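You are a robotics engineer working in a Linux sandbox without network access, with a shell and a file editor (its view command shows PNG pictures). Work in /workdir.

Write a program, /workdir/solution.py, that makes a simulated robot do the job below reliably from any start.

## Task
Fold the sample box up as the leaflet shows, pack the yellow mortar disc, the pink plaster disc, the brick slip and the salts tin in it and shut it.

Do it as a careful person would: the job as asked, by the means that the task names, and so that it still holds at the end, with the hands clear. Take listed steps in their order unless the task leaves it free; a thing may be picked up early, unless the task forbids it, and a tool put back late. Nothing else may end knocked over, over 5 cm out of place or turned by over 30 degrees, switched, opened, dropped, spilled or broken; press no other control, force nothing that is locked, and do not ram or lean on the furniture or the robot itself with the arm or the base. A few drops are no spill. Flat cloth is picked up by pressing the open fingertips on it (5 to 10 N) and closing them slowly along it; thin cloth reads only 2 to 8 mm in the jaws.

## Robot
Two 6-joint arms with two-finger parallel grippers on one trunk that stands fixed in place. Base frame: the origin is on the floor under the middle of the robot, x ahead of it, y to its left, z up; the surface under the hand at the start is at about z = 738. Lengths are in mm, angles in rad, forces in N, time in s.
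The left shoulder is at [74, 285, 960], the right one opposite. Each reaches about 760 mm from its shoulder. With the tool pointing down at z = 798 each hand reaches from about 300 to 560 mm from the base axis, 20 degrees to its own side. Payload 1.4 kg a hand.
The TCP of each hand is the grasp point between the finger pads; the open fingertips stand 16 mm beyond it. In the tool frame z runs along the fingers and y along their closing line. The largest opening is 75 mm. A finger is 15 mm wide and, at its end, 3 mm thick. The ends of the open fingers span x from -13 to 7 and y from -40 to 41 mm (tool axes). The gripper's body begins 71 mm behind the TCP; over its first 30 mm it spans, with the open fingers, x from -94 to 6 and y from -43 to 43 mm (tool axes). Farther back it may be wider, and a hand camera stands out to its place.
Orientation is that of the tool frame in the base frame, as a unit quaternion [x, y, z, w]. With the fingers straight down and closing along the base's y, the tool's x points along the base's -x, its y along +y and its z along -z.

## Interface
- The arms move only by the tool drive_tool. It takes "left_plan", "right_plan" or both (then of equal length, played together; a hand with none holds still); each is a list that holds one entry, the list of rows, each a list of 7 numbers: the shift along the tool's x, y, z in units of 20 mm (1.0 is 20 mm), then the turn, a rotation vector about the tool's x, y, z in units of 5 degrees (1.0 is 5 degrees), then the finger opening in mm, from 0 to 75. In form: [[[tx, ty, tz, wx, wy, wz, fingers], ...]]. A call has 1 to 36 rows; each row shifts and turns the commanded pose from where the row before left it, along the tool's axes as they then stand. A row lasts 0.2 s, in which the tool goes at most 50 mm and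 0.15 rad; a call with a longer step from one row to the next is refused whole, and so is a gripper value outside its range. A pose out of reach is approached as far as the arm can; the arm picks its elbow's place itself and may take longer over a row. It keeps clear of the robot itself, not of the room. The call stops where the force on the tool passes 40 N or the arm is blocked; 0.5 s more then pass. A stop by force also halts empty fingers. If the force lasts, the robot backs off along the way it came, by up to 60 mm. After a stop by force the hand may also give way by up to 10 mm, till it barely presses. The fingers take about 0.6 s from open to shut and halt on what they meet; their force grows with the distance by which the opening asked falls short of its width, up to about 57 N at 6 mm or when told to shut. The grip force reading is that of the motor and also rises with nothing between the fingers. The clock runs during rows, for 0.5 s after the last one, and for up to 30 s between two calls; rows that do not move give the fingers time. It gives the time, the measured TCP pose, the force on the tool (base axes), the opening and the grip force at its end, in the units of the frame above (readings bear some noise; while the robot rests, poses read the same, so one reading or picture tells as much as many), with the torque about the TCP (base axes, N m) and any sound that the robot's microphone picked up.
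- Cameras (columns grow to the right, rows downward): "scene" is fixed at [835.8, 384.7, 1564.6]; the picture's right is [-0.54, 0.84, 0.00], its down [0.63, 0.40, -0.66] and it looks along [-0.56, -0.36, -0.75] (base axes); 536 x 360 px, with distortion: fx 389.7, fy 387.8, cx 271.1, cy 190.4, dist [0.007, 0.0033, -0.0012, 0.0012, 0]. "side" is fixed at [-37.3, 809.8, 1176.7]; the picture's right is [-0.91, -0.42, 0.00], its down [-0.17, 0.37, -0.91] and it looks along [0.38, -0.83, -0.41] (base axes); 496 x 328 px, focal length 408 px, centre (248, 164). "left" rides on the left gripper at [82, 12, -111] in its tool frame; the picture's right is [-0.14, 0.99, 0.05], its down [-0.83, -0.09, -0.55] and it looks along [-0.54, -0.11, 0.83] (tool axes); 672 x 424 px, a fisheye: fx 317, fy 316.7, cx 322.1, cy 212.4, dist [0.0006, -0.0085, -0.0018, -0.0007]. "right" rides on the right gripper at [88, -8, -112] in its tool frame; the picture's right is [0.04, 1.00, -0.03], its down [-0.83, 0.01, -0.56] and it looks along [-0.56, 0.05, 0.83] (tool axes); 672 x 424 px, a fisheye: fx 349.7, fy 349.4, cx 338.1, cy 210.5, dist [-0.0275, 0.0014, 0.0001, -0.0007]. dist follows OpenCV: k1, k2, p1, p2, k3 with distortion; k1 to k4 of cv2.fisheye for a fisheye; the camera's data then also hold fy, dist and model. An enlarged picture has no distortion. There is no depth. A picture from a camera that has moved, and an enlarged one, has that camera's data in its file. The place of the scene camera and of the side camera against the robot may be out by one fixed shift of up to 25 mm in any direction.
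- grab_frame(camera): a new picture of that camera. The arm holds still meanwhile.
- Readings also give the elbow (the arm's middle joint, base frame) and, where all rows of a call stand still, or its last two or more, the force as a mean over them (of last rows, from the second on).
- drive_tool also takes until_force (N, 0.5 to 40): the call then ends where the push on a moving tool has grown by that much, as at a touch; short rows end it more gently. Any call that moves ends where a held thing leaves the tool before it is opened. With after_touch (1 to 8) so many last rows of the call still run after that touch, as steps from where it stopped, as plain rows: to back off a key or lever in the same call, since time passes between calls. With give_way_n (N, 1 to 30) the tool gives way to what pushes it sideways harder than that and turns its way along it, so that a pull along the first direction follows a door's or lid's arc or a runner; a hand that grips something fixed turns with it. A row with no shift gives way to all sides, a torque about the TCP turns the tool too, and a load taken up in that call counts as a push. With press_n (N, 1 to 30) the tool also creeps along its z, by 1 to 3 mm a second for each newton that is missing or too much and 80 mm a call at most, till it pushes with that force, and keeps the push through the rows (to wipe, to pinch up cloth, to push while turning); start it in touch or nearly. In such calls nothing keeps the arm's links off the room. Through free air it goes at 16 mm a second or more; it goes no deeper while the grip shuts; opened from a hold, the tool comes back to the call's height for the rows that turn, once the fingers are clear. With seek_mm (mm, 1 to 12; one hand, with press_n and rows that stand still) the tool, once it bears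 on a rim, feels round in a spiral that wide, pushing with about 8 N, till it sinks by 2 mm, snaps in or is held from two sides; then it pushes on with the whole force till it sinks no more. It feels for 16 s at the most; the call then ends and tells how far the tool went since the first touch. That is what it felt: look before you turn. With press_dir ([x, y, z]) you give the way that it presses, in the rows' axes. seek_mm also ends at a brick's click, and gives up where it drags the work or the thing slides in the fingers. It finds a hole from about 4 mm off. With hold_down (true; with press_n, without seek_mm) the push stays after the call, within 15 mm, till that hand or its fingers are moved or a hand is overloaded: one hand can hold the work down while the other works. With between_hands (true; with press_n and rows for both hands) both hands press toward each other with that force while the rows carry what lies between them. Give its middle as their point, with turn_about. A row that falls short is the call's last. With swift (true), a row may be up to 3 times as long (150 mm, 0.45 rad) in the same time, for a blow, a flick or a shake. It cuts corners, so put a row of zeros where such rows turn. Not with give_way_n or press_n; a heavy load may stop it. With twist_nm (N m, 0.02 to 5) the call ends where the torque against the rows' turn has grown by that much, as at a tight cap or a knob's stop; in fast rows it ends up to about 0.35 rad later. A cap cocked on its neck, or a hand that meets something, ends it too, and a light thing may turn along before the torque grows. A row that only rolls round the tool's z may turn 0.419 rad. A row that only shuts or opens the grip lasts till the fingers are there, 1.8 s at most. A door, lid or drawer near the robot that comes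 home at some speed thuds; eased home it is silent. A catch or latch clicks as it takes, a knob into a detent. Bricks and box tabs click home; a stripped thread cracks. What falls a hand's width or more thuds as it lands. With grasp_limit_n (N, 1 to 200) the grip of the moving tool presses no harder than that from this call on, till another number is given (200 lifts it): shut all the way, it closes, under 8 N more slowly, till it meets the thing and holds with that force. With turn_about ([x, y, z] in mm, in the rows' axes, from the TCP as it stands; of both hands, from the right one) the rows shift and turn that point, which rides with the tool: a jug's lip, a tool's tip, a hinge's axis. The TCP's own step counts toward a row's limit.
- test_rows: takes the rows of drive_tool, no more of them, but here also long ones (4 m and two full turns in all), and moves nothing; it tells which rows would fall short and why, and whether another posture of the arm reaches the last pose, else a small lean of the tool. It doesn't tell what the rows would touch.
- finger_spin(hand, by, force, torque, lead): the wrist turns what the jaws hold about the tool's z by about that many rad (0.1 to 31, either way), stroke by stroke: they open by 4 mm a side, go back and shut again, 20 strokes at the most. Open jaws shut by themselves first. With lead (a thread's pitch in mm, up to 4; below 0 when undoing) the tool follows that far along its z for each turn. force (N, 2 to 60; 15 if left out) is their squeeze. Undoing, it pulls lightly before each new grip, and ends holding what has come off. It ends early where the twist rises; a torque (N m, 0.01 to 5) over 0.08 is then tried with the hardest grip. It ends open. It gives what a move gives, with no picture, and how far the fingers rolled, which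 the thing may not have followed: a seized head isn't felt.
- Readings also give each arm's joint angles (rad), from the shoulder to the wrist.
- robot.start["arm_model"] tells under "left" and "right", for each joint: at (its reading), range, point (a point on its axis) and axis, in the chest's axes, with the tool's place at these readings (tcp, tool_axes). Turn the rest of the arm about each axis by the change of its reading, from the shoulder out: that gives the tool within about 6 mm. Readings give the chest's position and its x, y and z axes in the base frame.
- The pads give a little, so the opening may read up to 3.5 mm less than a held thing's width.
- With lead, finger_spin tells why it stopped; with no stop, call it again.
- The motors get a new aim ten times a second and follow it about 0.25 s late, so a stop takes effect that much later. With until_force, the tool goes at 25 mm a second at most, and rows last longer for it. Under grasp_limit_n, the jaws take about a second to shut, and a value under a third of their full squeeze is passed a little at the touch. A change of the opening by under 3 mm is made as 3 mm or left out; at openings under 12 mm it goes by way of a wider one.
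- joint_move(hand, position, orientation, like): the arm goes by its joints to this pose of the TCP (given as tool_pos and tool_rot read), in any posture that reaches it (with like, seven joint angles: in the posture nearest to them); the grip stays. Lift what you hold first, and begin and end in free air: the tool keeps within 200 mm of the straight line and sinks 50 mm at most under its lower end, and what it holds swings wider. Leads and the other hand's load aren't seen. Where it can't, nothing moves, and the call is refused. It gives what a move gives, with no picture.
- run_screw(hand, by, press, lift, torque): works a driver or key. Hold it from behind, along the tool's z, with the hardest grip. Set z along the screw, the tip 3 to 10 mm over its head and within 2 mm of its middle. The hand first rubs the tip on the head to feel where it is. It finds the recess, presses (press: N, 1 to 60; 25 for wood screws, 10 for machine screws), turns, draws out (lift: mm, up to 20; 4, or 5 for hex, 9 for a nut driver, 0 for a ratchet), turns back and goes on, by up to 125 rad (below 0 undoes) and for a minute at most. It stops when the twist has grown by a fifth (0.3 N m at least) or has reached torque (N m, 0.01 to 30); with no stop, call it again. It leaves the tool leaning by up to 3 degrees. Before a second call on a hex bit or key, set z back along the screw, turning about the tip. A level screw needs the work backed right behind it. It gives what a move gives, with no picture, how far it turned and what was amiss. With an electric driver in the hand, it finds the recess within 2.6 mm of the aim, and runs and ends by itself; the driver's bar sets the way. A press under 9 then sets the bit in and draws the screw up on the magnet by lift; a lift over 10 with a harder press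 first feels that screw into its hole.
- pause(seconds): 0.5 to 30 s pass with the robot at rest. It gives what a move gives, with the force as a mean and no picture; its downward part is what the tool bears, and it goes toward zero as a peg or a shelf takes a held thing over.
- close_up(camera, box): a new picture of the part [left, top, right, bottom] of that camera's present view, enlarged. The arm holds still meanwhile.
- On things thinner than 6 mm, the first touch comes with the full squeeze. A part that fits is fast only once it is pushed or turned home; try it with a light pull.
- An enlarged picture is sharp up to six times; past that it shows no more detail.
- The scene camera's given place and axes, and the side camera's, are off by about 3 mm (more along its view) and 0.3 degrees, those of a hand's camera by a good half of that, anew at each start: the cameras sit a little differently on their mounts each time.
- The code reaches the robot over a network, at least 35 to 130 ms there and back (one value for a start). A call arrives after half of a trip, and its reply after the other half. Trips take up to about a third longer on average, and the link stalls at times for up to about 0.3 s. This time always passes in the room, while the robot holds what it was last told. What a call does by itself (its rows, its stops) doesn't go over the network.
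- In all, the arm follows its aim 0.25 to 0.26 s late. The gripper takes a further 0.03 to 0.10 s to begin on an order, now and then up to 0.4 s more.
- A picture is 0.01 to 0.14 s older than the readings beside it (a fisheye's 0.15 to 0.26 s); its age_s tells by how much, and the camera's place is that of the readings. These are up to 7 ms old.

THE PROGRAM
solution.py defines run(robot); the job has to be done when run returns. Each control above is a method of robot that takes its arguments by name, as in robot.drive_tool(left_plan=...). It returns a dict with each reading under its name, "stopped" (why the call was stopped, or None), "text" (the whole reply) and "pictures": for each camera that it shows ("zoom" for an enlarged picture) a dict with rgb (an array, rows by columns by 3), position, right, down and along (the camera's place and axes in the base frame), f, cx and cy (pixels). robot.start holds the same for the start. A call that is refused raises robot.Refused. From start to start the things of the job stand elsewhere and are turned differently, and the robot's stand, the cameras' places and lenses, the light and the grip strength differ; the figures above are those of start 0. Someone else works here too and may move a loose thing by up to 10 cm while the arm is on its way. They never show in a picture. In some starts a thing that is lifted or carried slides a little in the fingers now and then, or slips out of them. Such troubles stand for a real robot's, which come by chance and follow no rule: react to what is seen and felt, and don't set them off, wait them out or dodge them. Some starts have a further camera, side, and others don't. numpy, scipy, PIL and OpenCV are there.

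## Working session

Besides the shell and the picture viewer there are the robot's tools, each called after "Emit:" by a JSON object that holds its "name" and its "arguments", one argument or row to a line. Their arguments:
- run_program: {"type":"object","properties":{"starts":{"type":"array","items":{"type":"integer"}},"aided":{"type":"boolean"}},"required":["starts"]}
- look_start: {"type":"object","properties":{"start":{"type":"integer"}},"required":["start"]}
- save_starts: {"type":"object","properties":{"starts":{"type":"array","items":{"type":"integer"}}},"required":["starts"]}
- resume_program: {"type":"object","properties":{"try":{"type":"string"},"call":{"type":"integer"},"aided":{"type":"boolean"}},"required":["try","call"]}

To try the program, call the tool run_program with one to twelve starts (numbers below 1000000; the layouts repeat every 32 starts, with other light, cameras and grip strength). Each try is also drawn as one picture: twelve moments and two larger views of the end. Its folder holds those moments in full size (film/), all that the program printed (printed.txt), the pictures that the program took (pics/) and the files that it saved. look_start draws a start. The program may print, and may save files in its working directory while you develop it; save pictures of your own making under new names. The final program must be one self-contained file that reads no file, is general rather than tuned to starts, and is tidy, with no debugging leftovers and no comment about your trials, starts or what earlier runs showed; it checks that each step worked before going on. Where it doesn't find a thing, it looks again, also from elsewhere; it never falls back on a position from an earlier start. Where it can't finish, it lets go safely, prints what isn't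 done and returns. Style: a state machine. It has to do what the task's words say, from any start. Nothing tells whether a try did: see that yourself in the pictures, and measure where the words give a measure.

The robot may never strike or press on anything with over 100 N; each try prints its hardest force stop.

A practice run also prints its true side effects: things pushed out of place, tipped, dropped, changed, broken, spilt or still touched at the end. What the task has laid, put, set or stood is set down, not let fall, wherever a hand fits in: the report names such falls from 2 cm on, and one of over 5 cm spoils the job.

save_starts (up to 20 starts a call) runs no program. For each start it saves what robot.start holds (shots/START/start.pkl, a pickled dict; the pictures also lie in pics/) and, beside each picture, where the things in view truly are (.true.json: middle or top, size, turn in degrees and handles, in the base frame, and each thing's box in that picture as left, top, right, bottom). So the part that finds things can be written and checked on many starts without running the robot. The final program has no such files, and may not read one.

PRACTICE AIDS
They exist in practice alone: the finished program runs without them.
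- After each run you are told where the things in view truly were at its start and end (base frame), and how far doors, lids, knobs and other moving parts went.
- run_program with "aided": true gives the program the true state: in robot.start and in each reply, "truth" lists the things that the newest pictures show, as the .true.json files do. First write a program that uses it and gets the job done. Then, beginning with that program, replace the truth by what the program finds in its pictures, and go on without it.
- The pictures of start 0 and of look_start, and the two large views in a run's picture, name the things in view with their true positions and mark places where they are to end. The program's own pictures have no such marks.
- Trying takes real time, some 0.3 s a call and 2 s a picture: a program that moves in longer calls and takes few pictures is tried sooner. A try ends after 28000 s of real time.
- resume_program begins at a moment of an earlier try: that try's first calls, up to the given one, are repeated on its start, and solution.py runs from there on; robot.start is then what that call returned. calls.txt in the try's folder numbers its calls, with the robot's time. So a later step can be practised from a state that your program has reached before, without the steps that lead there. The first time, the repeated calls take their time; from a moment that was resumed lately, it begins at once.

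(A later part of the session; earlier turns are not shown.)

```bash
cd /workdir && cat src/a_geometry.py src/b_box.py src/d_motion.py
```

```text
"""Fold the sample box, pack the four samples in it and shut it.

Lengths are in mm, angles in degrees, forces in N; poses are 4x4 matrices.
The box frame lies in the middle of the box's floor, y towards the lid, z up.
"""
from collections import namedtuple

import cv2
import numpy as np
from scipy.ndimage import map_coordinates
from scipy.optimize import least_squares
from scipy.sparse.csgraph import dijkstra
from scipy.spatial.transform import Rotation

HANDS = ("left", "right")
OTHER = {"left": "right", "right": "left"}
TIP = (0.0, 0.0, 16.0)
inv = np.linalg.inv
norm = np.linalg.norm


class Trouble(Exception):
    """A step did not go as planned."""


# --------------------------------------------------------------------------
# Geometry
# --------------------------------------------------------------------------

def _turn(deg, i, j):
    a = np.radians(deg)
    T = np.zeros(np.shape(a) + (4, 4)) + np.eye(4)
    T[..., i, i] = T[..., j, j] = np.cos(a)
    T[..., j, i] = np.sin(a)
    T[..., i, j] = -np.sin(a)
    return T


def rx(deg):
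    return _turn(deg, 1, 2)


def ry(deg):
    return _turn(deg, 2, 0)


def rz(deg):
    return _turn(deg, 0, 1)


def tr(x=0.0, y=0.0, z=0.0):
    T = np.eye(4)
    T[:3, 3] = x, y, z
    return T


def rigid(v):
    """The pose with shift v[:3] and rotation vector v[3:]."""
    T = tr(*v[:3])
    T[:3, :3] = Rotation.from_rotvec(np.radians(v[3:])).as_matrix()
    return T


def turn_of(T):
    return np.degrees(Rotation.from_matrix(T[..., :3, :3]).as_rotvec())


def yaw_of(T):
    return np.degrees(np.arctan2(T[1, 0], T[0, 0]))


def wrap(deg, period=360.0):
    return (deg + period / 2) % period - period / 2


def apply(T, X):
    return (T[..., :3, :3] @ np.asarray(X, float)[..., None])[..., 0] + T[..., :3, 3]


def tool(azimuth, tilt=0.0, roll=0.0):
    """Fingers down, rolled about their axis, then tilted towards the azimuth."""
    return rz(azimuth) @ ry(-tilt) @ rz(roll) @ ry(180.0)


def at(place, turn, point=TIP):
    """The tool pose, turned as given, that puts a point of the tool at a place."""
    T = turn.copy()
    T[..., :3, 3] = np.asarray(place, float) - turn[..., :3, :3] @ np.asarray(point, float)
    return T


def between(A, B, shares, point=TIP):
    """Poses on the way from A to B, along which the point goes straight."""
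    t = np.asarray(shares, float)[:, None]
    T = np.tile(np.eye(4), (len(t), 1, 1))
    T[:, :3, :3] = A[:3, :3] @ Rotation.from_rotvec(t * np.radians(turn_of(inv(A) @ B))).as_matrix()
    return at((1 - t) * apply(A, point) + t * apply(B, point), T, point)


def block_distance(X, low, high):
    """Distance of points from an axis-parallel block, below zero inside it."""
    d = np.maximum(low - X, X - high)
    return norm(np.maximum(d, 0), axis=-1) + np.minimum(d.max(-1), 0)


# --------------------------------------------------------------------------
# The arms' build
# --------------------------------------------------------------------------

ROOT = {"left": (60.0, 300.0, 960.0), "right": (60.0, -300.0, 960.0)}
LOW = np.array([-147.8, -88.0, -88.0, -88.0, -88.0, -118.0])
HIGH = np.array([147.8, 118.0, 85.0, 88.0, 88.0, 118.0])
AXES = (2, 1, 1, 1, 2, 0)
MASSES = ((1, (0, 0, 190), 1.3), (2, (150, 0, 50), 1.0), (3, (60, 0, 30), 0.45),
          (4, (30, 0, 0), 0.4), (6, (-44, 0, -90), 0.6), (6, (70, 0, -115), 0.12))
TRUNK = ((np.array([-80, -440, 820]), np.array([160, 440, 880])),
         (np.array([-60, -50, 0]), np.array([50, 50, 1800])))


def motor_angles(hand, reading):
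    """The six joints that move, from the seven that are read."""
    s = 1 if hand == "right" else -1
    q = np.degrees(reading)
    return np.array([s * q[0], q[1], q[3] - 90, q[4], s * (90 - q[5]), s * q[6]])


def chain(hand, q):
    """The frames of the six links and of the tool."""
    q = np.moveaxis(q, -1, 0)
    F = [tr(*ROOT[hand]) @ rz(q[0])]
    for step in (tr(20) @ ry(q[1]), tr(0, 0, 264) @ ry(q[2]), tr(245, 0, 60) @ ry(q[3]),
                 tr(74) @ rz(q[4]), rx(q[5]), tr(166.3, 0, -44) @ ry(90.0)):
        F.append(F[-1] @ step)
    return F


def solve(hand, T):
    """Joint angles for tool poses, and how many degrees they keep from the limits."""
    w = apply(T, (-44, 0, -166.3)) - ROOT[hand]
    a1 = np.arctan2(w[..., 1], w[..., 0])
    M = rz(-np.degrees(a1)) @ T @ ry(-90.0)
    a5 = np.arcsin(np.clip(M[..., 1, 0], -1, 1))
    a6 = np.arctan2(-M[..., 1, 2], M[..., 1, 1])
    pitch = (np.arctan2(-M[..., 2, 0], M[..., 0, 0]) + 2) % (2 * np.pi) - 2
    r = np.hypot(w[..., 0], w[..., 1]) - 20 - 74 * np.cos(pitch)
    z = w[..., 2] + 74 * np.sin(pitch)
    upper, fore, d = 264.0, np.hypot(245, 60), np.hypot(r, z)
    bend = np.arccos(np.clip((d * d - upper ** 2 - fore ** 2) / (2 * upper * fore), -1, 1))
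    a2 = np.arctan2(r, z) - np.arctan2(fore * np.sin(bend), upper + fore * np.cos(bend))
    a3 = bend - np.arctan2(245, 60)
    q = np.degrees(np.stack([a1, a2, a3, pitch - a2 - a3, a5, a6], -1))
    return q, np.minimum(spare(q), 0.4 * (upper + fore - d))


def spare(q):
    return np.minimum(q - LOW, HIGH - q).min(-1)


def levers(F, X):
    """Joint torques (N m) for each newton along x, y and z at the point X."""
    return np.stack([np.cross(F[j][..., :3, k], X - F[j][..., :3, 3]) for j, k in enumerate(AXES)], -2) / 1000


def weight_torques(F):
    """The torques with which the joints hold the arm up."""
    return sum(9.81 * mass * levers(F, apply(F[link], middle))[..., 2] * (np.arange(6) <= link)
               for link, middle, mass in MASSES)


FINGER = np.array([(x, r - 1, z, r) for z, r, xs in (
    (12, 4, (3, -5)), (0, 4, (3, -6, -16)), (-14, 6, (1, -12, -26)), (-29, 8, (-1, -19, -37)),
    (-45, 10, (-3, -27, -52)), (-64, 13, (-6, -31, -56, -81))) for x in xs], float)
PALM = np.array([(x, y, -86, 18) for x in (-77, -44, -11) for y in (-28, 0, 28)]
                + [(-44, 0, z, 32) for z in (-112, -140, -166)]
                + [(x, 0, -122, 11) for x in (0, 20, 40, 60)] + [(92, 0, -122, 26)], float)
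LIMBS = ((3, (70, 0, 62), 40), (3, (37, 0, 10), 36), (3, (0, 0, 0), 42), (2, (200, 0, 60), 36),
         (2, (150, 0, 60), 36), (2, (100, 0, 58), 38), (2, (50, 0, 45), 42), (2, (0, 0, 0), 48),
         (1, (0, 0, 200), 44), (1, (0, 0, 135), 44))
FINGER_BALLS = 2 * len(FINGER)


def hand_balls(opening):
    """Balls (x, y, z, radius) that fill a hand, in its tool frame; the fingers come first."""
    finger = FINGER + np.multiply.outer(opening, (0, 0.5, 0, 0))[..., None, :]
    palm = np.broadcast_to(PALM, finger.shape[:-2] + PALM.shape)
    return np.concatenate([finger, finger * (1, -1, 1, 1), palm], -2)


def arm_balls(hand, q, opening):
    """Middles and radii of the balls that fill an arm, in the base frame."""
    F = chain(hand, q)
    balls = hand_balls(opening)
    middles = [apply(F[6][..., None, :, :], balls[..., :3])]
    middles += [apply(F[link], middle)[..., None, :] for link, middle, _ in LIMBS]
    return np.concatenate(middles, -2), np.r_[hand_balls(0.0)[:, 3], [r for _, _, r in LIMBS]]


def ball_gap(one, other):
    """The narrowest gap between two sets of balls."""
    (X, r), (Y, s) = one, other
    square = (X * X).sum(-1)[..., :, None] + (Y * Y).sum(-1)[..., None, :] - 2 * X @ np.swapaxes(Y, -1, -2)
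    return (np.sqrt(np.maximum(square, 0)) - r[:, None] - s).min((-1, -2))


# --------------------------------------------------------------------------
# The box
# --------------------------------------------------------------------------

Panel = namedtuple("Panel", "parent crease outline cut")
HALF = 1.5


class Box:
    """The card's panels, their fold angles and the place of the whole."""

    def __init__(self, size, pose):
        self.pose = pose
        self.resize(size)
        self.angles = dict.fromkeys(self.panels, 0.0)

    def resize(self, size):
        """Lay out the flat blank. A crease frame has y along the crease and x towards the parent."""
        self.size = np.array(size, float)
        W, D, H = size
        a, b = W / 2, D / 2
        f, w = b + H, H - 7.3
        L, roll, end = f + D - 11, f + 7, f + H + 4.6
        self.a, self.b, self.H, self.f, self.L, self.w, self.end = a, b, H, f, L, w, end
        tab, half = 0.6 * (a - 8), 0.09 * W
        self.panels = {}

        def add(name, parent, crease, outline, cut):
            self.panels[name] = Panel(parent, crease, np.array(outline, float), list(cut))

        def both(points):
            return points + [(-x, y) for x, y in points[::-1]]

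        add("floor", None, np.eye(4), both([(a, -b), (a, b)]), [])
        add("front", "floor", tr(0, -b) @ rz(90), both([(a, -b), (a + 1, -f)]), [0, 2])
        add("top", "front", tr(0, -f) @ rz(90), both([(a - 3, -f), (a - 3.5, -roll)]), [0, 2])
        add("inner", "top", tr(0, -roll) @ rz(90),
            both([(a - 3.5, -roll), (a - 6.5, -end), (tab + half + 1, -end), (tab + half - 1, -end - 3),
                  (tab - half + 1, -end - 3), (tab - half - 1, -end)]), range(11))
        add("back", "floor", tr(0, b) @ rz(-90), both([(a, b), (a, f)]), [0, 2])
        add("lid", "back", tr(0, f) @ rz(-90), both([(a - 4, f), (a - 4, L)]), [])
        add("flap", "lid", tr(0, L) @ rz(-90), both([(a - 9, L), (a - 21, L + w + 1)]), range(3))
        for side, s in (("L", -1), ("R", 1)):
            flip, inward, c = np.array([s, 1]), rz(90 + 90 * s), b - 3.5
            add("side" + side, "floor", tr(s * a) @ inward, flip * [(a, -c), (a + H, -c), (a + H, c), (a, c)], [1])
            for ear, d, far in (("front ear", -1, c + 0.27 * W + 8), ("back ear", 1, b + min(H + 2.5, 54.5))):
                add(ear + side, "side" + side, tr(s * a, d * c) @ rz(-90 * d), np.array([s, d]) * [
                    (a + 3, c), (a + 3, far), (a + H - 11.5, far), (a + H - 1.5, far - 20), (a + H - 1.5, c)], range(4))
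            add("wing" + side, "lid", tr(s * (a - 5)) @ inward, flip * (np.array([
                (0, 5), (0.2 * w, 6.5), (0.43 * w, 13), (0.6 * w, 23), (0.8 * w, 37), (w, 54),
                (w, L - f - 23), (0, L - f - 5.5)]) + (a - 5, f)), range(7))

    def frames(self, changed=None):
        """For each panel, the pose that takes its points from the flat blank to their place in the box frame."""
        angles = {**self.angles, **(changed or {})}
        T = {None: np.eye(4)}
        for name, p in self.panels.items():
            T[name] = T[p.parent] @ p.crease @ ry(angles[name]) @ inv(p.crease)
        del T[None]
        return T

    def distance(self, X, changed=None, skip=()):
        """Distance from the card of points given in the box frame."""
        d = np.inf
        for name, T in self.frames(changed).items():
            if name not in skip:
                outline = self.panels[name].outline
                d = np.minimum(d, block_distance((X - T[:3, 3]) @ T[:3, :3],
                                                 np.r_[outline.min(0), -HALF], np.r_[outline.max(0), HALF]))
        return d


# --------------------------------------------------------------------------
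# Motion
# --------------------------------------------------------------------------

Way = namedtuple("Way", "pose opening force", defaults=(None, (0, 0, 0)))
Track = namedtuple("Track", "joints opening torque")
FRICTION = np.array([0.24, 0.66, 0.48, 0.5, 0.5, 0.42])
SERVO_GIVE = np.degrees(1 / np.array([80, 80, 80, 10, 10, 10]))


class Arm:
    """One arm: what it was told, what its motors read and where it truly is."""

    def __init__(self, hand, reply):
        self.hand = hand
        self.read(reply)
        self.opening = float(np.clip(self.gap, 0, 75))
        self.forget()

    def read(self, reply):
        T = chain(self.hand, motor_angles(self.hand, reply[self.hand + "_joint angles"]))[6]
        T[:3, 3] = reply[self.hand + "_tool_pos"]
        self.motors = solve(self.hand, T)[0]
        self.gap = reply[self.hand + "_opening"]
        self.squeeze = reply[self.hand + "_grip_force"]

    def forget(self):
        """Take the present posture as the one commanded."""
        self.command = self.motors
        self.aim = self.motors
        self.lead, self.torque, self.trim = np.zeros((3, 6))

    def commands(self, track):
        """Motor commands that lead each joint by its friction and yield the torques."""
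        leads, lead = [], self.lead
        for step in np.diff(track.joints, axis=0, prepend=[self.aim]):
            lead = np.clip(lead + step / 0.12, -1, 1)
            leads.append(lead)
        return track.joints + FRICTION * leads + SERVO_GIVE * track.torque + self.trim, leads

    def balls(self):
        return arm_balls(self.hand, self.aim, self.opening)


class Rig:
    """Both arms and the calls that move them."""

    def __init__(self, robot):
        self.robot = robot
        self.arms = {hand: Arm(hand, robot.start) for hand in HANDS}
        self.heard = ""

    def call(self, name, **arguments):
        try:
            reply = getattr(self.robot, name)(**arguments)
        except self.robot.Refused as refusal:
            raise Trouble(f"{name} was refused: {refusal}")
        if "left_tool_pos" in reply:
            for arm in self.arms.values():
                arm.read(reply)
        self.heard += str(reply.get("heard", ""))
        return reply

    def play(self, tracks, **options):
        """Drive the arms through tracks of equal length."""
        told, leads, poses = {}, {}, {}
        parts = 1
        for hand, track in tracks.items():
            told[hand], leads[hand] = self.arms[hand].commands(track)
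            if spare(told[hand]).min() < 0.2:
                raise Trouble(f"the {hand} arm would pass a joint limit")
            poses[hand] = chain(hand, np.vstack([self.arms[hand].command, told[hand]]))[6]
            steps = inv(poses[hand][:-1]) @ poses[hand][1:]
            parts = np.maximum(parts, np.ceil(np.maximum(norm(steps[:, :3, 3], axis=1) / 46,
                                                         norm(turn_of(steps), axis=1) / 8.2))).astype(int)
        index = np.repeat(np.arange(len(parts)), parts)
        rows = {}
        for hand, P in poses.items():
            P = np.vstack([P[:1]] + [between(A, B, np.arange(1, n + 1) / n, (0, 0, 0)) for A, B, n in zip(P, P[1:], parts)])
            steps = inv(P[:-1]) @ P[1:]
            rows[hand] = np.c_[steps[:, :3, 3] / 20, turn_of(steps) / 5, tracks[hand].opening[index]]
        for first in range(0, len(index), 36):
            reply = self.call("drive_tool", **{hand + "_plan": [r[first:first + 36].tolist()] for hand, r in rows.items()},
                              **options)
            k = index[first:first + 36][-1]
            for hand, track in tracks.items():
                arm = self.arms[hand]
                arm.command, arm.lead = told[hand][k], leads[hand][k]
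                arm.aim, arm.opening, arm.torque = (part[k] for part in track)
            fault = reply["stopped"] or next((f"{key}: {reply[key]}" for key in reply if "out of reach" in key), None)
            if fault:
                for arm in self.arms.values():
                    arm.forget()
                raise Trouble(fault)
```

```bash
cd /workdir && cat dev/base.py dev/vis.py dev/rig.py dev/ops.py
```

```text
import pickle, time, os
import numpy as np, cv2
from scipy.spatial.transform import Rotation as Rot

def rx(a): return Rot.from_rotvec([np.radians(a),0,0]).as_matrix()
def ry(a): return Rot.from_rotvec([0,np.radians(a),0]).as_matrix()
def rz(a): return Rot.from_rotvec([0,0,np.radians(a)]).as_matrix()
def unit(v): v=np.asarray(v,float); return v/np.linalg.norm(v)
def rotvec(R): return Rot.from_matrix(R).as_rotvec()
def rotmat(v): return Rot.from_rotvec(v).as_matrix()
DOWN=np.diag([-1.,1,-1])
T0=np.array([[0,0,1.],[0,1,0],[-1,0,0]])
BASE={'left':np.array([60.,300,960]),'right':np.array([60.,-300,960])}
LO=np.array([-2.58,-1.536,0.035-np.pi/2,-1.536,-1.536,-2.059]);HI=np.array([2.58,2.059,3.054-np.pi/2,1.536,1.536,2.059])
def canon(side,q):
    s=1 if side=='right' else -1
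    return np.array([s*q[0],q[1],q[3]-np.pi/2,q[4],-s*(q[5]-np.pi/2),s*q[6]])
def fk(side,a,links=False):
    d=np.degrees(a);R=rz(d[0]);p=BASE[side]+R@[20,0,0];L=[p]
    R=R@ry(d[1]);p=p+R@[0,0,264];L.append(p)
    R=R@ry(d[2]);p=p+R@[245,0,60];L.append(p)
    R=R@ry(d[3]);p=p+R@[74,0,0];L.append(p)
    R=R@rz(d[4])@rx(d[5]);p=p+R@[166.3,0,-44]
    return (p,R@T0,L) if links else (p,R@T0)
def ik(side,p,R):
    """joint angles and margin (rad, <0 when out of reach)"""
    w=p-R@[44,0,166.3]-BASE[side];a1=np.arctan2(w[1],w[0])
    c,s=np.cos(a1),np.sin(a1)
    M=np.array([[c,s,0],[-s,c,0],[0,0,1]])@R@T0.T
    a5=np.arcsin(np.clip(M[1,0],-1,1));ph=np.arctan2(-M[2,0],M[0,0]);a6=np.arctan2(-M[1,2],M[1,1])
    if ph<-2: ph+=2*np.pi
    r=np.hypot(w[0],w[1])-20-74*np.cos(ph);z=w[2]+74*np.sin(ph)
    l1,l2=264,np.hypot(245,60);d=np.hypot(r,z)
    ce=(d*d-l1*l1-l2*l2)/(2*l1*l2);e=np.arccos(np.clip(ce,-1,1))
    a2=np.arctan2(r,z)-np.arctan2(l2*np.sin(e),l1+l2*np.cos(e));a3=e-np.arctan2(245,60)
    a=np.array([a1,a2,a3,ph-a2-a3,a5,a6])
    m=min((a-LO).min(),(HI-a).min(),(l1+l2-d)/100)
    return a,m
def project(p,X):
    X=np.asarray(X,float)
    R=np.array([p['right'],p['down'],p['along']]); c=(X-np.array(p['position']))@R.T
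    fx=p['f'];fy=p.get('fy',fx); m=p.get('model')
    if m=='fisheye':
        r=np.hypot(c[...,0],c[...,1]);th=np.arctan2(r,c[...,2]);k=p['dist']
        td=th*(1+k[0]*th**2+k[1]*th**4+k[2]*th**6+k[3]*th**8); s=td/np.maximum(r,1e-9)
        x=c[...,0]*s;y=c[...,1]*s
    else:
        z=np.maximum(c[...,2],1e-6);x=c[...,0]/z;y=c[...,1]/z
        if m=='radial':
            k1,k2,p1,p2,k3=p['dist'];r2=x*x+y*y;g=1+k1*r2+k2*r2**2+k3*r2**3
            x,y=x*g+2*p1*x*y+p2*(r2+2*x*x),y*g+p1*(r2+2*y*y)+2*p2*x*y
    return np.stack([fx*x+p['cx'],fy*y+p['cy']],-1)

class Rig:
    def __init__(s,robot):
        s.r=robot;s.last=robot.start;s.log=[]
        s.cmd={h:s.pose(h) for h in BASE};s.grip={h:float(min(75,max(0,s.last[h+'_opening']))) for h in BASE}
        s.cams=dict(robot.start['pictures'])
    def pose(s,h): return np.array(s.last[h+'_tool_pos']),Rot.from_quat(s.last[h+'_tool_rot']).as_matrix()
    def zoom(s,cam,X,size):
        if cam not in s.cams: s.cams[cam]=s.r.grab_frame(camera=cam)['pictures'][cam]
        p=s.cams[cam];u,v=project(p,X);d=np.dot(np.array(X)-p['position'],p['along']);h=size/2*p['f']/d
        H,W=p['rgb'].shape[:2]
        return s.r.close_up(camera=cam,box=[int(max(0,u-1.5*h)),int(max(0,v-h)),int(min(W,u+1.5*h)),int(min(H,v+h))])
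    def rows(s,start,poses):
        p,R=start;out=[]
        for q,S,g in poses:
            out.append([*(R.T@(q-p)/20),*(np.degrees(rotvec(R.T@S))/5),g]);p,R=q,S
        return [[float(x) for x in r] for r in out]
    def go(s,h,p,R=None,g=None,v=30,w=0.12,hold=0,frm=None,**kw):
        p0,R0=frm or s.cmd[h];p=np.array(p,float);R=R0 if R is None else R;g=s.grip[h] if g is None else g
        rv=rotvec(R0.T@R);n=int(max(1,np.ceil(np.linalg.norm(p-p0)/v),np.ceil(np.linalg.norm(rv)/w)))
        P=[(p0+(p-p0)*i/n,R0@rotmat(rv*i/n),g) for i in range(1,n+1)]+[(p,R,g)]*hold
        rows=s.rows((p0,R0),P)
        for i in range(0,len(rows),36):
            s.last=s.r.drive_tool(**{h+'_plan':[rows[i:i+36]]},**kw)
            if s.last['stopped']: print('STOPPED',s.last['stopped']);break
        s.cmd[h]=(p,R);s.grip[h]=g
        q,S=s.pose(h)
        print(h,'t',s.last['clock'],'goal',p.round(1),'err',(q-p).round(1),np.degrees(rotvec(S@R.T)).round(1),'F',s.last[h+'_wrist_force'],'o',s.last[h+'_opening'])
        return s.last
from scipy.ndimage import map_coordinates
from scipy.optimize import least_squares
def frame(R=np.eye(3),p=(0,0,0)):
    T=np.eye(4);T[:3,:3]=R;T[:3,3]=p;return T
def apply(T,X): return np.asarray(X,float)@T[:3,:3].T+T[:3,3]
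inv=np.linalg.inv
def panels(W,D,H):
    a,b=W/2,D/2;P={}
    def sym(pts): return pts+[(-x,y) for x,y in pts[::-1]]
    P['floor']=(None,None,None,sym([(a,-b),(a,b)]),[])
    f=b+H;i=f+7;e=i+H-2.4;t=0.6*(a-8);tw=0.09*W;L=f+D-11;w=H-7.3
    P['front']=('floor',(0,-b),(-1,0),sym([(a,-b),(a+1,-f)]),[0,2])
    P['top']=('front',(0,-f),(-1,0),sym([(a-3,-f),(a-3.5,-i)]),[0,2])
    P['inner']=('top',(0,-i),(-1,0),sym([(a-3.5,-i),(a-6.5,-e),(t+tw+1,-e),(t+tw-1,-e-3),(t-tw+1,-e-3),(t-tw-1,-e)]),range(11))
    P['back']=('floor',(0,b),(1,0),sym([(a,b),(a,f)]),[0,2])
    P['lid']=('back',(0,f),(1,0),sym([(a-4,f),(a-4,L)]),[])
    P['flap']=('lid',(0,L),(1,0),sym([(a-9,L),(a-21,L+w+1)]),[0,1,2])
    fe=b-3.5+0.27*W+8;be=b+H+2.5 if H<52 else b+54.5
    for n,s in (('L',-1),('R',1)):
        m=lambda pts:[(s*x,y) for x,y in pts]
        P['side'+n]=('floor',(s*a,0),(0,-s),m([(a,3.5-b),(a+H,3.5-b),(a+H,b-3.5),(a,b-3.5)]),[1])
        for k,d,l in (('fear',-1,fe),('bear',1,be)):
            P[k+n]=('side'+n,(0,d*(b-3.5)),(d,0),m([(a+3,d*(b-3.5)),(a+3,d*l),(a+H-11.5,d*l),(a+H-1.5,d*(l-20)),(a+H-1.5,d*(b-3.5))]),[0,1,2,3])
        P['wing'+n]=('lid',(s*(a-5),0),(0,-s),m([(a-5,f+5),(a-5+.2*w,f+6.5),(a-5+.43*w,f+13),(a-5+.6*w,f+23),(a-5+.8*w,f+37),(a-5+w,f+54),(a-5+w,L-23),(a-5,L-5.5)]),range(7))
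    return P
def links(P,ang):
    T={}
    for n,(par,pv,ax,_,_) in P.items():
        if par is None: T[n]=np.eye(4);continue
        R=rotmat(np.radians(ang.get(n,0))*np.array([*ax,0.]));c=np.array([*pv,0.])
        T[n]=T[par]@frame(R,c-R@c)
    return T
def cam_frame(p): return frame(np.array([p['right'],p['down'],p['along']]).T,p['position'])
def with_frame(p,T):
    q=dict(p);q['right'],q['down'],q['along']=T[:3,:3].T;q['position']=T[:3,3];return q
def edge_points(P,T,eye,names=None,step=6):
    X=[];O=[];N=[]
    for n,(par,pv,ax,poly,free) in P.items():
        if names is not None and n not in names: continue
        poly=np.array(poly);e=apply(inv(T[n]),eye);z=1.5*np.sign(e[2])
        area=np.sum(poly[:,0]*np.roll(poly[:,1],-1)-poly[:,1]*np.roll(poly[:,0],-1))
        for k in free:
            A,B=poly[k],poly[(k+1)%len(poly)];l=np.linalg.norm(B-A);m=int(l/step)
            o=np.array([(B-A)[1],-(B-A)[0]])/l*np.sign(area)
            for j in range(m):
                q=A+(B-A)*(j+.5)/m;X.append(apply(T[n],[*q,z]));O.append(np.stack([T[n][:3,:3]@[*o,0],T[n][:3,:3]@[*(B-A)/l,0]]));N.append(n)
    X=np.array(X);O=np.array(O);N=np.array(N);vis=np.ones(len(X),bool)
    for n,(par,pv,ax,poly,free) in P.items():
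        Ti=inv(T[n]);e=apply(Ti,eye);Y=apply(Ti,X)
        cr=(Y[:,2]*e[2]<0)&(np.abs(Y[:,2])>1.6)
        for k in np.nonzero(cr&vis)[0]:
            q=Y[k]+(e-Y[k])*Y[k,2]/(Y[k,2]-e[2])
            if cv2.pointPolygonTest(np.array(poly,np.float32),(float(q[0]),float(q[1])),True)>-3: vis[k]=False
    return X[vis],O[vis],N[vis]
def match_edges(p,X,O,rng):
    if 'lb' not in p: p['lb']=cv2.GaussianBlur(p['rgb'][...,2].astype(np.float32),(0,0),0.7)
    B=p['lb'];h,w=B.shape
    u=project(p,X);t=project(p,X+O[:,1]*.5)-u;t/=np.linalg.norm(t,axis=1,keepdims=True)+1e-9
    n=np.stack([t[:,1],-t[:,0]],1);n*=np.sign(np.sum(n*(project(p,X+O[:,0]*.5)-u),1))[:,None]
    s=np.arange(-rng-2,rng+2.01,.5);Q=u[:,None]+s[None,:,None]*n[:,None]
    I=map_coordinates(B,[Q[...,1],Q[...,0]],order=1,mode='nearest')
    white=np.percentile(B,90)
    G=(I[:,2:-6]-I[:,6:-2]);G=G*(I[:,:-8]>.5*white);ss=s[4:-4]
    k=np.argmax(G*np.exp(-.5*(ss/rng)**2),1);r=np.arange(len(u));k=np.clip(k,1,len(ss)-2)
    g0,g1,g2=G[r,k-1],G[r,k],G[r,k+1];d=ss[k]+.5*np.clip(.5*(g0-g2)/np.minimum(g0-2*g1+g2,-1e-6),-1,1)
    m=u+d[:,None]*n
    c=(X-p['position']);cs=c@p['along']/np.linalg.norm(c,axis=1)
    inside=(u[:,0]>4)&(u[:,0]<w-5)&(u[:,1]>4)&(u[:,1]<h-5)&(cs>.52)
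    if 'dark' not in p:
        p['dark']=cv2.dilate(cv2.morphologyEx((p['rgb'].max(2)<.36*white).astype(np.uint8),cv2.MORPH_OPEN,np.ones((7,7))),np.ones((9,9)))
    mi=np.clip(m,0,[w-1,h-1]).astype(int);inside&=p['dark'][mi[:,1],mi[:,0]]==0
    return m,n,inside&(g1>.1*white),inside
def fit_cam(p,Tb,P,ang={},names=None,pivot=None,ranges=(30,20,12,8,5,3,3),prior=(8,4)):
    """true camera frame given the box frame"""
    T={n:Tb@t for n,t in links(P,ang).items()};C0=cam_frame(p);x=np.zeros(6)
    pv=C0[:3,3] if pivot is None else np.array(pivot)
    def corr(x): R=rotmat(np.radians(x[3:]));return frame(R,pv-R@pv+x[:3])
    match_edges(p,np.zeros((1,3)),np.ones((1,2,3)),3)
    for rng in ranges:
        q=with_frame(p,corr(x)@C0);X,O,N=edge_points(P,T,q['position'],names)
        m,n,ok,ins=match_edges(q,X,O,rng)
        f=lambda x:np.r_[np.sum((project(with_frame(p,corr(x)@C0),X[ok])-m[ok])*n[ok],1),x[:3]/prior[0],x[3:]/prior[1]]
        x=least_squares(f,x,loss='cauchy',f_scale=max(.7,rng/5)).x
    r=f(x)[:-6]
    return x,corr(x),(int((abs(r)<1).sum()),int(ins.sum()),round(float(np.median(abs(r))),2) if len(r) else 9)
def draw(p,Tb,P,ang={},col=(0,255,0),im=None):
    im=p['rgb'].copy() if im is None else im
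    for n,t in links(P,ang).items():
        poly=np.array(P[n][3]);poly=np.vstack([poly,poly[:1]]);pts=np.vstack([np.linspace(A,B,8) for A,B in zip(poly[:-1],poly[1:])])
        X=apply(Tb@t,np.c_[pts,np.full(len(pts),1.5)])
        cv2.polylines(im,[np.clip(project(p,X)*16,-1e6,1e6).astype(np.int32)],False,col,1,cv2.LINE_AA,4)
    return im
NAMES={'left side':'sideL','right side':'sideR','left front ear':'fearL','right front ear':'fearR','left back ear':'bearL','right back ear':'bearR','front wall':'front','wall top':'top','inner wall':'inner','back wall':'back','lid':'lid','lid flap':'flap','left lid wing':'wingL','right lid wing':'wingR'}
def true_angles(tr): return {NAMES[t['name'][11:]]:t['now'] for t in tr if t['name'][11:] in NAMES}
np.set_printoptions(precision=1,suppress=True,linewidth=200)
SLACK=np.radians([0.24,0.66,0.48,0.5,0.5,0.42])
def tool(az,tilt=0,roll=0): return rz(az)@ry(-tilt)@rz(roll)@DOWN
def at(p,R,pt=(0,0,16)): return frame(R,np.array(p,float)-R@np.array(pt,float))
def lerp(A,B,t,pt=(0,0,16)):
    R=A[:3,:3]@rotmat(rotvec(A[:3,:3].T@B[:3,:3])*t);return at(apply(A,pt)*(1-t)+apply(B,pt)*t,R,pt)
KP=np.array([80,80,80,10,10,10.])
def jac(h,a,pt):
    p,R=fk(h,a);J=np.zeros((6,6))
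    for j in range(6):
        b=a.copy();b[j]+=1e-4;q,S=fk(h,b);J[:3,j]=(q+S@pt-p-R@pt)/1e-4/1000;J[3:,j]=rotvec(S@R.T)/1e-4
    return J
LOG=[];SNAP={}
def ckload(k):
    if ':' in k:
        import glob;r,n=k.split(':');d=pickle.loads(pickle.load(open(glob.glob(f'/workdir/runs/{r}*/snap.pkl')[0],'rb'))[int(n)]);d['cams']={};return d
    return pickle.load(open('/workdir/dev/ck_'+k+'.pkl','rb'))
class Arm:
    def __init__(s,h,r):
        s.h=h;s.x=np.zeros(12);s.E=np.eye(4);s.read(r);s.sync();s.g=float(np.clip(r[h+'_opening'],0,75))
    def read(s,r):
        s.T=frame(Rot.from_quat(r[s.h+'_tool_rot']).as_matrix(),r[s.h+'_tool_pos']);s.a=ik(s.h,s.T[:3,3],s.T[:3,:3])[0]
    def sync(s): s.cmd=s.T.copy();s.aim=s.a.copy();s.dir=np.zeros(6);s.F=np.zeros(3);s.bias=np.zeros(6)
    def model(s,a,x=None):
        x=s.x if x is None else x
        p,R=fk(s.h,a+np.radians(x[:6]));return frame(R,p+R@x[6:9]+x[9:12])
    def true(s,a=None): return s.E@s.model(s.a if a is None else a)
    def joints(s,T):
        T=inv(s.E)@T;R=T[:3,:3];a,m=ik(s.h,T[:3,3]-R@s.x[6:9]-s.x[9:12],R);a=a-np.radians(s.x[:6])
        return a,min(m+.1 if m>0 else m,(a-LO).min(),(HI-a).min())
class Rig2(Rig):
    def __init__(s,robot,load=None):
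        s.r=robot;s.last=robot.start;s.cams=dict(robot.start['pictures']);s.n=0;s.ang={}
        if load: s.__dict__.update(ckload(load))
        else: s.arm={h:Arm(h,s.last) for h in BASE}
        if load:
            A={}
            for h,d in s.arm.items(): A[h]=Arm(h,s.last);A[h].__dict__.update(d)
            s.arm=A
        s.truth()
    def snap(s):
        d={k:v for k,v in s.__dict__.items() if k not in ('r','cams')};d['arm']={h:a.__dict__ for h,a in s.arm.items()};d['last']={k:v for k,v in s.last.items() if k!='pictures'};SNAP[s.n]=pickle.dumps(d);SNAP['g']=s
    def save(s,name):
        s.call('pause',seconds=0.5)
        d={k:v for k,v in s.__dict__.items() if k!='r'};d['arm']={h:a.__dict__ for h,a in s.arm.items()}
        pickle.dump(d,open('/workdir/dev/ck_'+name+'.pkl','wb'));print('saved',name,'call',s.n)
    def call(s,name,**kw):
        s.snap();r=getattr(s.r,name)(**kw);s.n+=1
        if 'clock' in r and 'left_tool_pos' in r:
            s.last=r
            for a in s.arm.values(): a.read(r)
        s.truth(r);return r
    def truth(s,r=None):
        tr=(r or s.last).get('truth',[]);s.ang.update(true_angles(tr));s.seen=true_angles(tr)
        s.things={**getattr(s,'things',{}),**{t['name']:t for t in tr}}
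        for t in tr:
            if t['name']=='sample box':
                s.Tt=frame(rz(t['yaw']),t['centre']);s.tilt=t['tilt']
                if not hasattr(s,'P'):
                    s.W,s.D=t['size'][:2];u=s.things['sample box front wall'];s.H=2*np.linalg.norm(np.subtract(u['centre'],u['pivot']));s.P=panels(s.W,s.D,s.H);s.B=s.Tt.copy()
    def zoom(s,cam,X,size):
        X=apply(s.B,X)
        if cam in BASE or cam not in s.cams: s.cams[cam]=s.call('grab_frame',camera=cam)['pictures'][cam]
        p=s.cams[cam];u,v=project(p,X);d=np.linalg.norm(np.array(X)-p['position']);h=max(25,size/2*p['f']/d)
        H,W=p['rgb'].shape[:2]
        try: return s.call('close_up',camera=cam,box=[int(max(0,u-1.5*h)),int(max(0,v-h)),int(min(W,u+1.5*h)),int(min(H,v+h))])
        except s.r.Refused as e: print(e)
    def move(s,left=None,right=None,v=25,w=6,hold=0,tag=None,pt=(0,0,16),F=None,n0=1,**kw):
        """lists of (pose in box frame, opening, force) waypoints"""
        W={h:[(x+(None,))[:3] if isinstance(x,tuple) else (x,None,None) for x in (p if isinstance(p,list) else [p])] for h,p in (('left',left),('right',right)) if p is not None}
        cur={h:s.arm[h].true(s.arm[h].aim) for h in W};path={h:[] for h in W};G={h:s.arm[h].g for h in W};Fc={h:getattr(s.arm[h],'F',np.zeros(3)) for h in W}
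        for k in range(max(len(x) for x in W.values())):
            wp={h:W[h][min(k,len(W[h])-1)] for h in W}
            goal={h:s.B@wp[h][0] for h in W}
            Fg={h:s.B[:3,:3]@np.array(wp[h][2] if wp[h][2] is not None else (0,0,0) if F is None else F.get(h,(0,0,0)) if isinstance(F,dict) else F,float) for h in W}
            n=int(max(max(1,n0,np.ceil(np.linalg.norm(goal[h][:3,3]-cur[h][:3,3])/v-.05),np.ceil(np.linalg.norm(goal[h][:3,3]-cur[h][:3,3])/38+np.linalg.norm(Fg[h]-Fc[h])/4),np.ceil(np.degrees(np.linalg.norm(rotvec(cur[h][:3,:3].T@goal[h][:3,:3])))/w+np.linalg.norm(Fg[h]-Fc[h])/4-.05)) for h in W))
            for h in W:
                G[h]=G[h] if wp[h][1] is None else wp[h][1]
                path[h]+=[(lerp(cur[h],goal[h],(i+1)/n,pt),G[h],Fc[h]+(Fg[h]-Fc[h])*(i+1)/n) for i in range(n)]
            cur=goal;Fc=Fg
        rows={h:[] for h in W};st={h:[] for h in W};S={h:(s.arm[h].cmd,s.arm[h].aim,s.arm[h].dir) for h in W}
        m0=len(path[h])
        for i in range(m0+hold):
            Q={};sub=1
            for h in W:
                A=s.arm[h];cmd,aim,d=S[h];T,g,F1=path[h][min(i,m0-1)];a,m=A.joints(T)
                d=np.clip(d+(a-aim)/np.radians(.12),-1,1)
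                c=a+d*SLACK+A.bias+(jac(h,a,np.array(pt,float))[:3].T@F1/KP if F1.any() else 0)
                if min(m,(c-LO).min(),(HI-c).min())<0.005: raise RuntimeError(f'unreachable {h} {apply(inv(s.B)@T,(0,0,16))} {np.degrees(c)} {m}')
                p,R=fk(h,c);N=frame(R,p);M=inv(cmd)@N;Q[h]=(N,a,d,g,F1)
                sub=max(sub,int(np.ceil(np.linalg.norm(M[:3,3])/46)),int(np.ceil(np.linalg.norm(rotvec(M[:3,:3]))/.145)))
            for h in W:
                c0=cmd=S[h][0]
                for j in range(sub):
                    N=lerp(c0,Q[h][0],(j+1)/sub,(0,0,0));M=inv(cmd)@N;cmd=N
                    rows[h].append([float(x) for x in (*M[:3,3]/20,*np.degrees(rotvec(M[:3,:3]))/5,Q[h][3])]);st[h].append((N,)+Q[h][1:])
                S[h]=Q[h][:3]
        n=len(rows[h])
        for i in range(0,n,36):
            r=s.call('drive_tool',**{h+'_plan':[rows[h][i:i+36]] for h in W},**kw)
            for h in W: A=s.arm[h];A.cmd,A.aim,A.dir,A.g,A.F=st[h][min(n,i+36)-1]
            for h in W: LOG.append((h,ik(h,s.arm[h].cmd[:3,3],s.arm[h].cmd[:3,:3])[0],s.arm[h].a,r[h+'_wrist_force'],r[h+'_torque'],s.arm[h].dir,s.n))
            extra=[k for k in r if k not in s.r.start and 'mean' not in k and 'allow' not in k and 'so far' not in k]
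            if extra: print({k:r[k] for k in extra})
            if any('reach' in k for k in extra): raise RuntimeError('reach')
            if r['stopped']:
                print('STOPPED',r['stopped'])
                for h in BASE: s.arm[h].sync()
                break
        if tag is not None: s.show(tag,W,pt)
    def pos(s,h,pt=(0,0,16)): return apply(inv(s.B)@s.arm[h].true(),pt)
    def force(s,h,pt=(0,0,16)):
        A=s.arm[h];c=ik(h,A.cmd[:3,3],A.cmd[:3,:3])[0];J=jac(h,A.a,np.array(pt,float))[:3]
        return s.B[:3,:3].T@np.linalg.lstsq(J.T/(KP*SLACK)[:,None],(c-A.a)/SLACK,rcond=None)[0]
    def aimed(s,h): return inv(s.B)@s.arm[h].true(s.arm[h].aim)
    def show(s,tag,hands=(),pt=(0,0,16)):
        o=f'{s.n} {tag}:'
        for h in hands:
            p=s.pos(h,pt);o+=f" {h[0]}{p} e{p-apply(s.aimed(h),pt)} F{s.force(h,pt)}"
        M=inv(s.B)@s.Tt
        if np.abs(M[:3,3]).max()>1 or abs(M[1,0])>.01 or s.tilt: o+=f' box{M[:3,3].round().astype(int)} {np.degrees(np.arctan2(M[1,0],M[0,0])):.0f}/{s.tilt}'
        prev=getattr(s,'shown',{});o+=' '+' '.join(f'{k}={v:.0f}' for k,v in s.ang.items() if abs(v-prev.get(k,0))>=1);s.shown=dict(s.ang)
        import re;print(re.sub(r'\[ +','[',re.sub(' +',' ',o)))
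    def look(s,h,fix=True):
        s.call('pause',seconds=0.5);p=s.call('grab_frame',camera=h)['pictures'][h];A=s.arm[h]
        C=A.true()@inv(A.T)@cam_frame(p);s.B=s.Tt.copy()
        x,E,q=fit_cam(with_frame(p,C),s.B,s.P,s.ang,pivot=A.true()[:3,3],**(dict(ranges=(10,6,3,3),prior=(1,.2)) if fix else {}))
        T=E@A.true()
        if fix:
            ok=q[0]>40 and q[0]>.4*q[1];print('look',h,x,q,'' if ok else 'REJ')
            if ok: A.E=E@A.E
        return T
    def calibrate(s):
        D={h:[] for h in BASE}
        V={'left':[([0,120,130],tool(-40,15)),([0,100,100],tool(-60,45,-80)),([0,100,100],tool(-60,45,80)),([-20,100,100],tool(-90,40,0)),([20,100,100],tool(-20,40,0))],
           'right':[([-10,-140,130],tool(30,15)),([0,-140,100],tool(40,45,70)),([0,-140,100],tool(60,45,-90)),([-20,-140,100],tool(80,40,0)),([20,-140,100],tool(10,40,0))]}
        for l,r in zip(V['left'],V['right']):
            s.move(at(*l),at(*r),v=35)
            for h in BASE: T=s.look(h,False);D[h].append((s.arm[h].a,T))
        for h,A in s.arm.items():
            def f(x):
                o=[]
                for a,T in D[h]: M=A.model(a,x);o+=[M[:3,3]-T[:3,3],3*np.degrees(rotvec(M[:3,:3]@T[:3,:3].T))]
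                return np.r_[np.concatenate(o),x/[1,1,1,3,3,3,2,2,2,4,4,4]]
            r=least_squares(f,np.zeros(12));A.x=r.x;print(h,r.x,np.sqrt((r.fun[:-12].reshape(-1,6)**2).mean(0)))

def run(robot):
    try: main(robot)
    except RuntimeError as e: print('ERR',e)
    finally:
        if 'g' in SNAP: SNAP['g'].snap();SNAP.pop('g')
        pickle.dump(SNAP,open('snap.pkl','wb'))
OTHER={'left':'right','right':'left'}
def sh(g,h,t,pt=(0,0,16),cams=None):
    for c in cams or (OTHER[h],): g.call('grab_frame',camera=c)
    o=g.last[h+"_opening"];g.show(f'{t} o={o} gf={g.last[h+"_grip_force"]}',[h],pt);return o
def pinch_up(g,h,C,s,lean,w,tmax=32,cams=None,N=25,d=9):
    """C: crease frame, x towards the parent. s=+1: tool y along x"""
    R=rx(lean)@tool(-90*s,0);o0=min(75,w+d+14);o=w+d
    def T(o,t,d,z=1.5): return C@at([d,0,z],ry(t)@R,(0,s*o/2,16))
    p=lambda o:(0,s*o/2,16)
    d0=o0-w-4
    g.move(**{h:[(T(o0,-2.5,d0,80),o0),(T(o0,-2.5,d0,35),o0)]},grasp_limit_n=200);g.look(h)
    g.move(**{h:[T(o0,-2.5,d0,8),T(o0,-2.5,d0),(T(o0,-2.5,d0),o0,(0,0,-5))]},pt=p(30))
    g.move(**{h:[(T(o,-2.8,d+1),o,(0,0,-5))]},pt=p(30),n0=2);sh(g,h,'touch',p(o),cams)
    g.move(**{h:[(T(o,-2,d),o,(0,0,-N))]},pt=p(o));sh(g,h,'press',p(o),cams)
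    g.move(**{h:[(T(o,t,d),0) for t in (-2,-1.5,-1,0,3,10,20,tmax)]},F=(0,0,-N),pt=p(o-15),w=4,grasp_limit_n=12);o=sh(g,h,'lift',p(52),cams)
    g.move(**{h:[(T(o,tmax,d),0,(0,0,-14)),(T(75,tmax,d),75,(0,0,-3)),(T(75,20,d,6),75)]},pt=p(60),grasp_limit_n=12)
    g.move(**{h:(T(75,0,d,8),75)},grasp_limit_n=200);sh(g,h,'open',p(75),cams);g.B=g.Tt.copy()
def press(g,h,p,R,F=20,up=90):
    p=np.array(p,float);g.move(**{h:[(at(p+[0,0,up],R),0),(at(p+[0,0,10],R),0),(at(p,R),0),(at(p,R),0,(0,0,-F))]})
def rise(g,h,z=90):
    T=g.aimed(h);p=apply(T,(0,0,16));g.move(**{h:[T,frame(p=(0,0,z-p[2]))@T]})
def ear(g,h,n,R,t0=-40,t1=135,F=1.5):
    a=g.W/2;b=g.D/2;H=g.H;sx=1 if n[-1]=='R' else -1;sy=1 if n[0]=='b' else -1
    def E(th,dz=0,F=0):
        T=links(g.P,{'sideL':90,'sideR':90,n:th})[n];return (at(apply(T,[sx*(a+H-26),sy*(b-3.5+38),-7])+[0,0,dz],R),0,T[:3,2]*F)
    g.move(**{h:[E(t0,45)]});g.look(h);g.move(**{h:E(t0)})
    g.move(**{h:[E(t,0,1) for t in range(t0+20,130,15)]+[E(t1,0,F)]},v=12,hold=5);sh(g,h,n,cams=[h])
    g.move(**{h:[E(t1),E(110),E(80),E(60),E(60,60)]});sh(g,h,'off',cams=[h]);g.B=g.Tt.copy()
def hold_side(g,h,sx,y,R,z=25):
    a=g.W/2
    g.move(**{h:(at([sx*a,y,70],R),50)});g.look(h)
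    g.move(**{h:[(at([sx*a,y,z],R),40),(at([sx*a,y,z],R),0)]},hold=2)
def let_go(g,h,z=70):
    g.move(**{h:(g.aimed(h),30)},hold=2);rise(g,h,z)
def fold(g,h,n,C,s,lean,w,end=178,Fe=10,wait=3):
    pinch_up(g,h,C,s,lean,w,cams=[h]);R=rx(lean)@tool(-90*s,0)
    o=40;f=(0,-s*o/2,16);u=10
    def W(th,on=1):
        if th<=90: q=ry(th)@[-w,0,-1.5]-[0,0,u];F=ry(th)@[4,0,2] if th<60 else [2,0,0]
        else: q=ry(th)@[u-w,0,-1.5];F=ry(th)@[0,0,3 if th<end else Fe]
        return (C@at(q,R,f),o,C[:3,:3]@F*on)
    g.move(**{h:[(C@at([-w-8,0,22],R,f),o),C@at([-w-8,0,0],R,f),C@at([-w+4,0,0],R,f)]},pt=f,v=8)
    g.move(**{h:[W(t) for t in (14,22,30,40,50,60,75,90,105,120,135,150,165,end)]},pt=f,v=8);g.call('pause',seconds=wait);sh(g,h,n,f,cams=[h])
    g.move(**{h:[W(end,0),W(140,0),W(100,0),C@at([-25,0,45],R,f),C@at([-25,0,75],R,f)]},pt=f);sh(g,h,'off',cams=[h]);g.B=g.Tt.copy()
def pinch_up(g,h,C,s,lean,w,tmax=34,cams=None,N=26,d=None):
    R=rx(lean)@tool(-90*s,0);d=d or min(11,(75-w)/2);o0=min(75,w+d+8);o=w+d
    def T(o,t,d,z=1.5): return C@at([d,0,z],ry(t)@R,(0,s*o/2,16))
    p=lambda o:(0,s*o/2,16)
    g.move(**{h:[(T(o0,-2.5,d,80),o0),(T(o0,-2.5,d,35),o0)]},grasp_limit_n=200);g.look(h)
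    g.move(**{h:[T(o0,-2.5,d,8),T(o0,-2.5,d),(T(o0,-2.5,d),o0,(0,0,-5)),(T(o0,-2.5,d),o0,(0,0,-N))]},pt=p(25));sh(g,h,'press',p(o0),cams)
    g.move(**{h:[(T(o,-2.8,d),0,(0,0,-N))]},pt=p(25),n0=3,hold=3,grasp_limit_n=16);o=sh(g,h,'shut',p(o),cams)
    g.move(**{h:[(T(o-t/6,t,d),0) for t in (-2,0,3,10,20,tmax)]},F=(0,0,-N),pt=p(o-15),w=4);o=sh(g,h,'lift',p(o-6),cams)
    g.move(**{h:[(T(o,tmax,d),0,(0,0,-14)),(T(75,tmax,d),75,(0,0,-3)),(T(75,20,d,6),75)]},pt=p(60))
    g.move(**{h:(T(75,0,d,8),75)},grasp_limit_n=200);sh(g,h,'open',p(75),cams);g.B=g.Tt.copy()
def resync(g,h):
    A=g.arm[h];T=A.T.copy();r=g.call('joint_move',hand=h,position=[float(x) for x in T[:3,3]],orientation=[float(x) for x in Rot.from_matrix(T[:3,:3]).as_quat()],like=g.last[h+'_joint angles'])
    print('resync',A.T[:3,3]-T[:3,3],[l for l in r['text'].split('\n') if not l.startswith(('left','right','chest'))]);A.sync();A.cmd=T
def arc(g,h,n,C,s,lean,w,end=178,Fe=12,wait=10):
    R=rx(lean)@tool(-90*s,0);o=75;f=(0,-s*o/2,16);u=10
    g.move(**{h:[(C@at([-w-8,0,8],R,f),o),(C@at([-w-8,0,-1],R,f),o,(0,0,-2)),(C@at([-w+1,0,-1],R,f),o,C[:3,:3]@[4,0,0])]},pt=f,v=8)
    log=[]
    for i in range(16):
        p=apply(inv(C),g.pos(h,f));c=u if p[0]<-1 else 0
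        th=np.degrees(np.arctan2(p[2]+c,-p[0]));r=np.hypot(p[2]+c,p[0]);log.append((int(th),int(r)))
        if th>end-25: break
        if not c: r=np.clip(r,w-18,w-10)
        t=th+18;q=ry(t)@[-r,0,0]-[0,0,c];F=ry(t)@[np.interp(t,[40,80],[5,0]),0,3]
        g.move(**{h:(C@at(q,R,f),o,C[:3,:3]@F)},pt=f,v=6)
    print(log)
    W=lambda t,F=0:(C@at(ry(t)@[-r,0,-1.5],R,f),o,C[:3,:3]@ry(t)@[0,0,F])
    g.move(**{h:[W(end-5,3),W(end,Fe)]},pt=f,v=8);g.call('pause',seconds=wait);sh(g,h,n,f,cams=[h])
    g.move(**{h:[W(end),W(140),W(100),C@at([-15,0,45],R,f),C@at([-15,0,75],R,f)]},pt=f);sh(g,h,'off',cams=[h]);g.B=g.Tt.copy()
```

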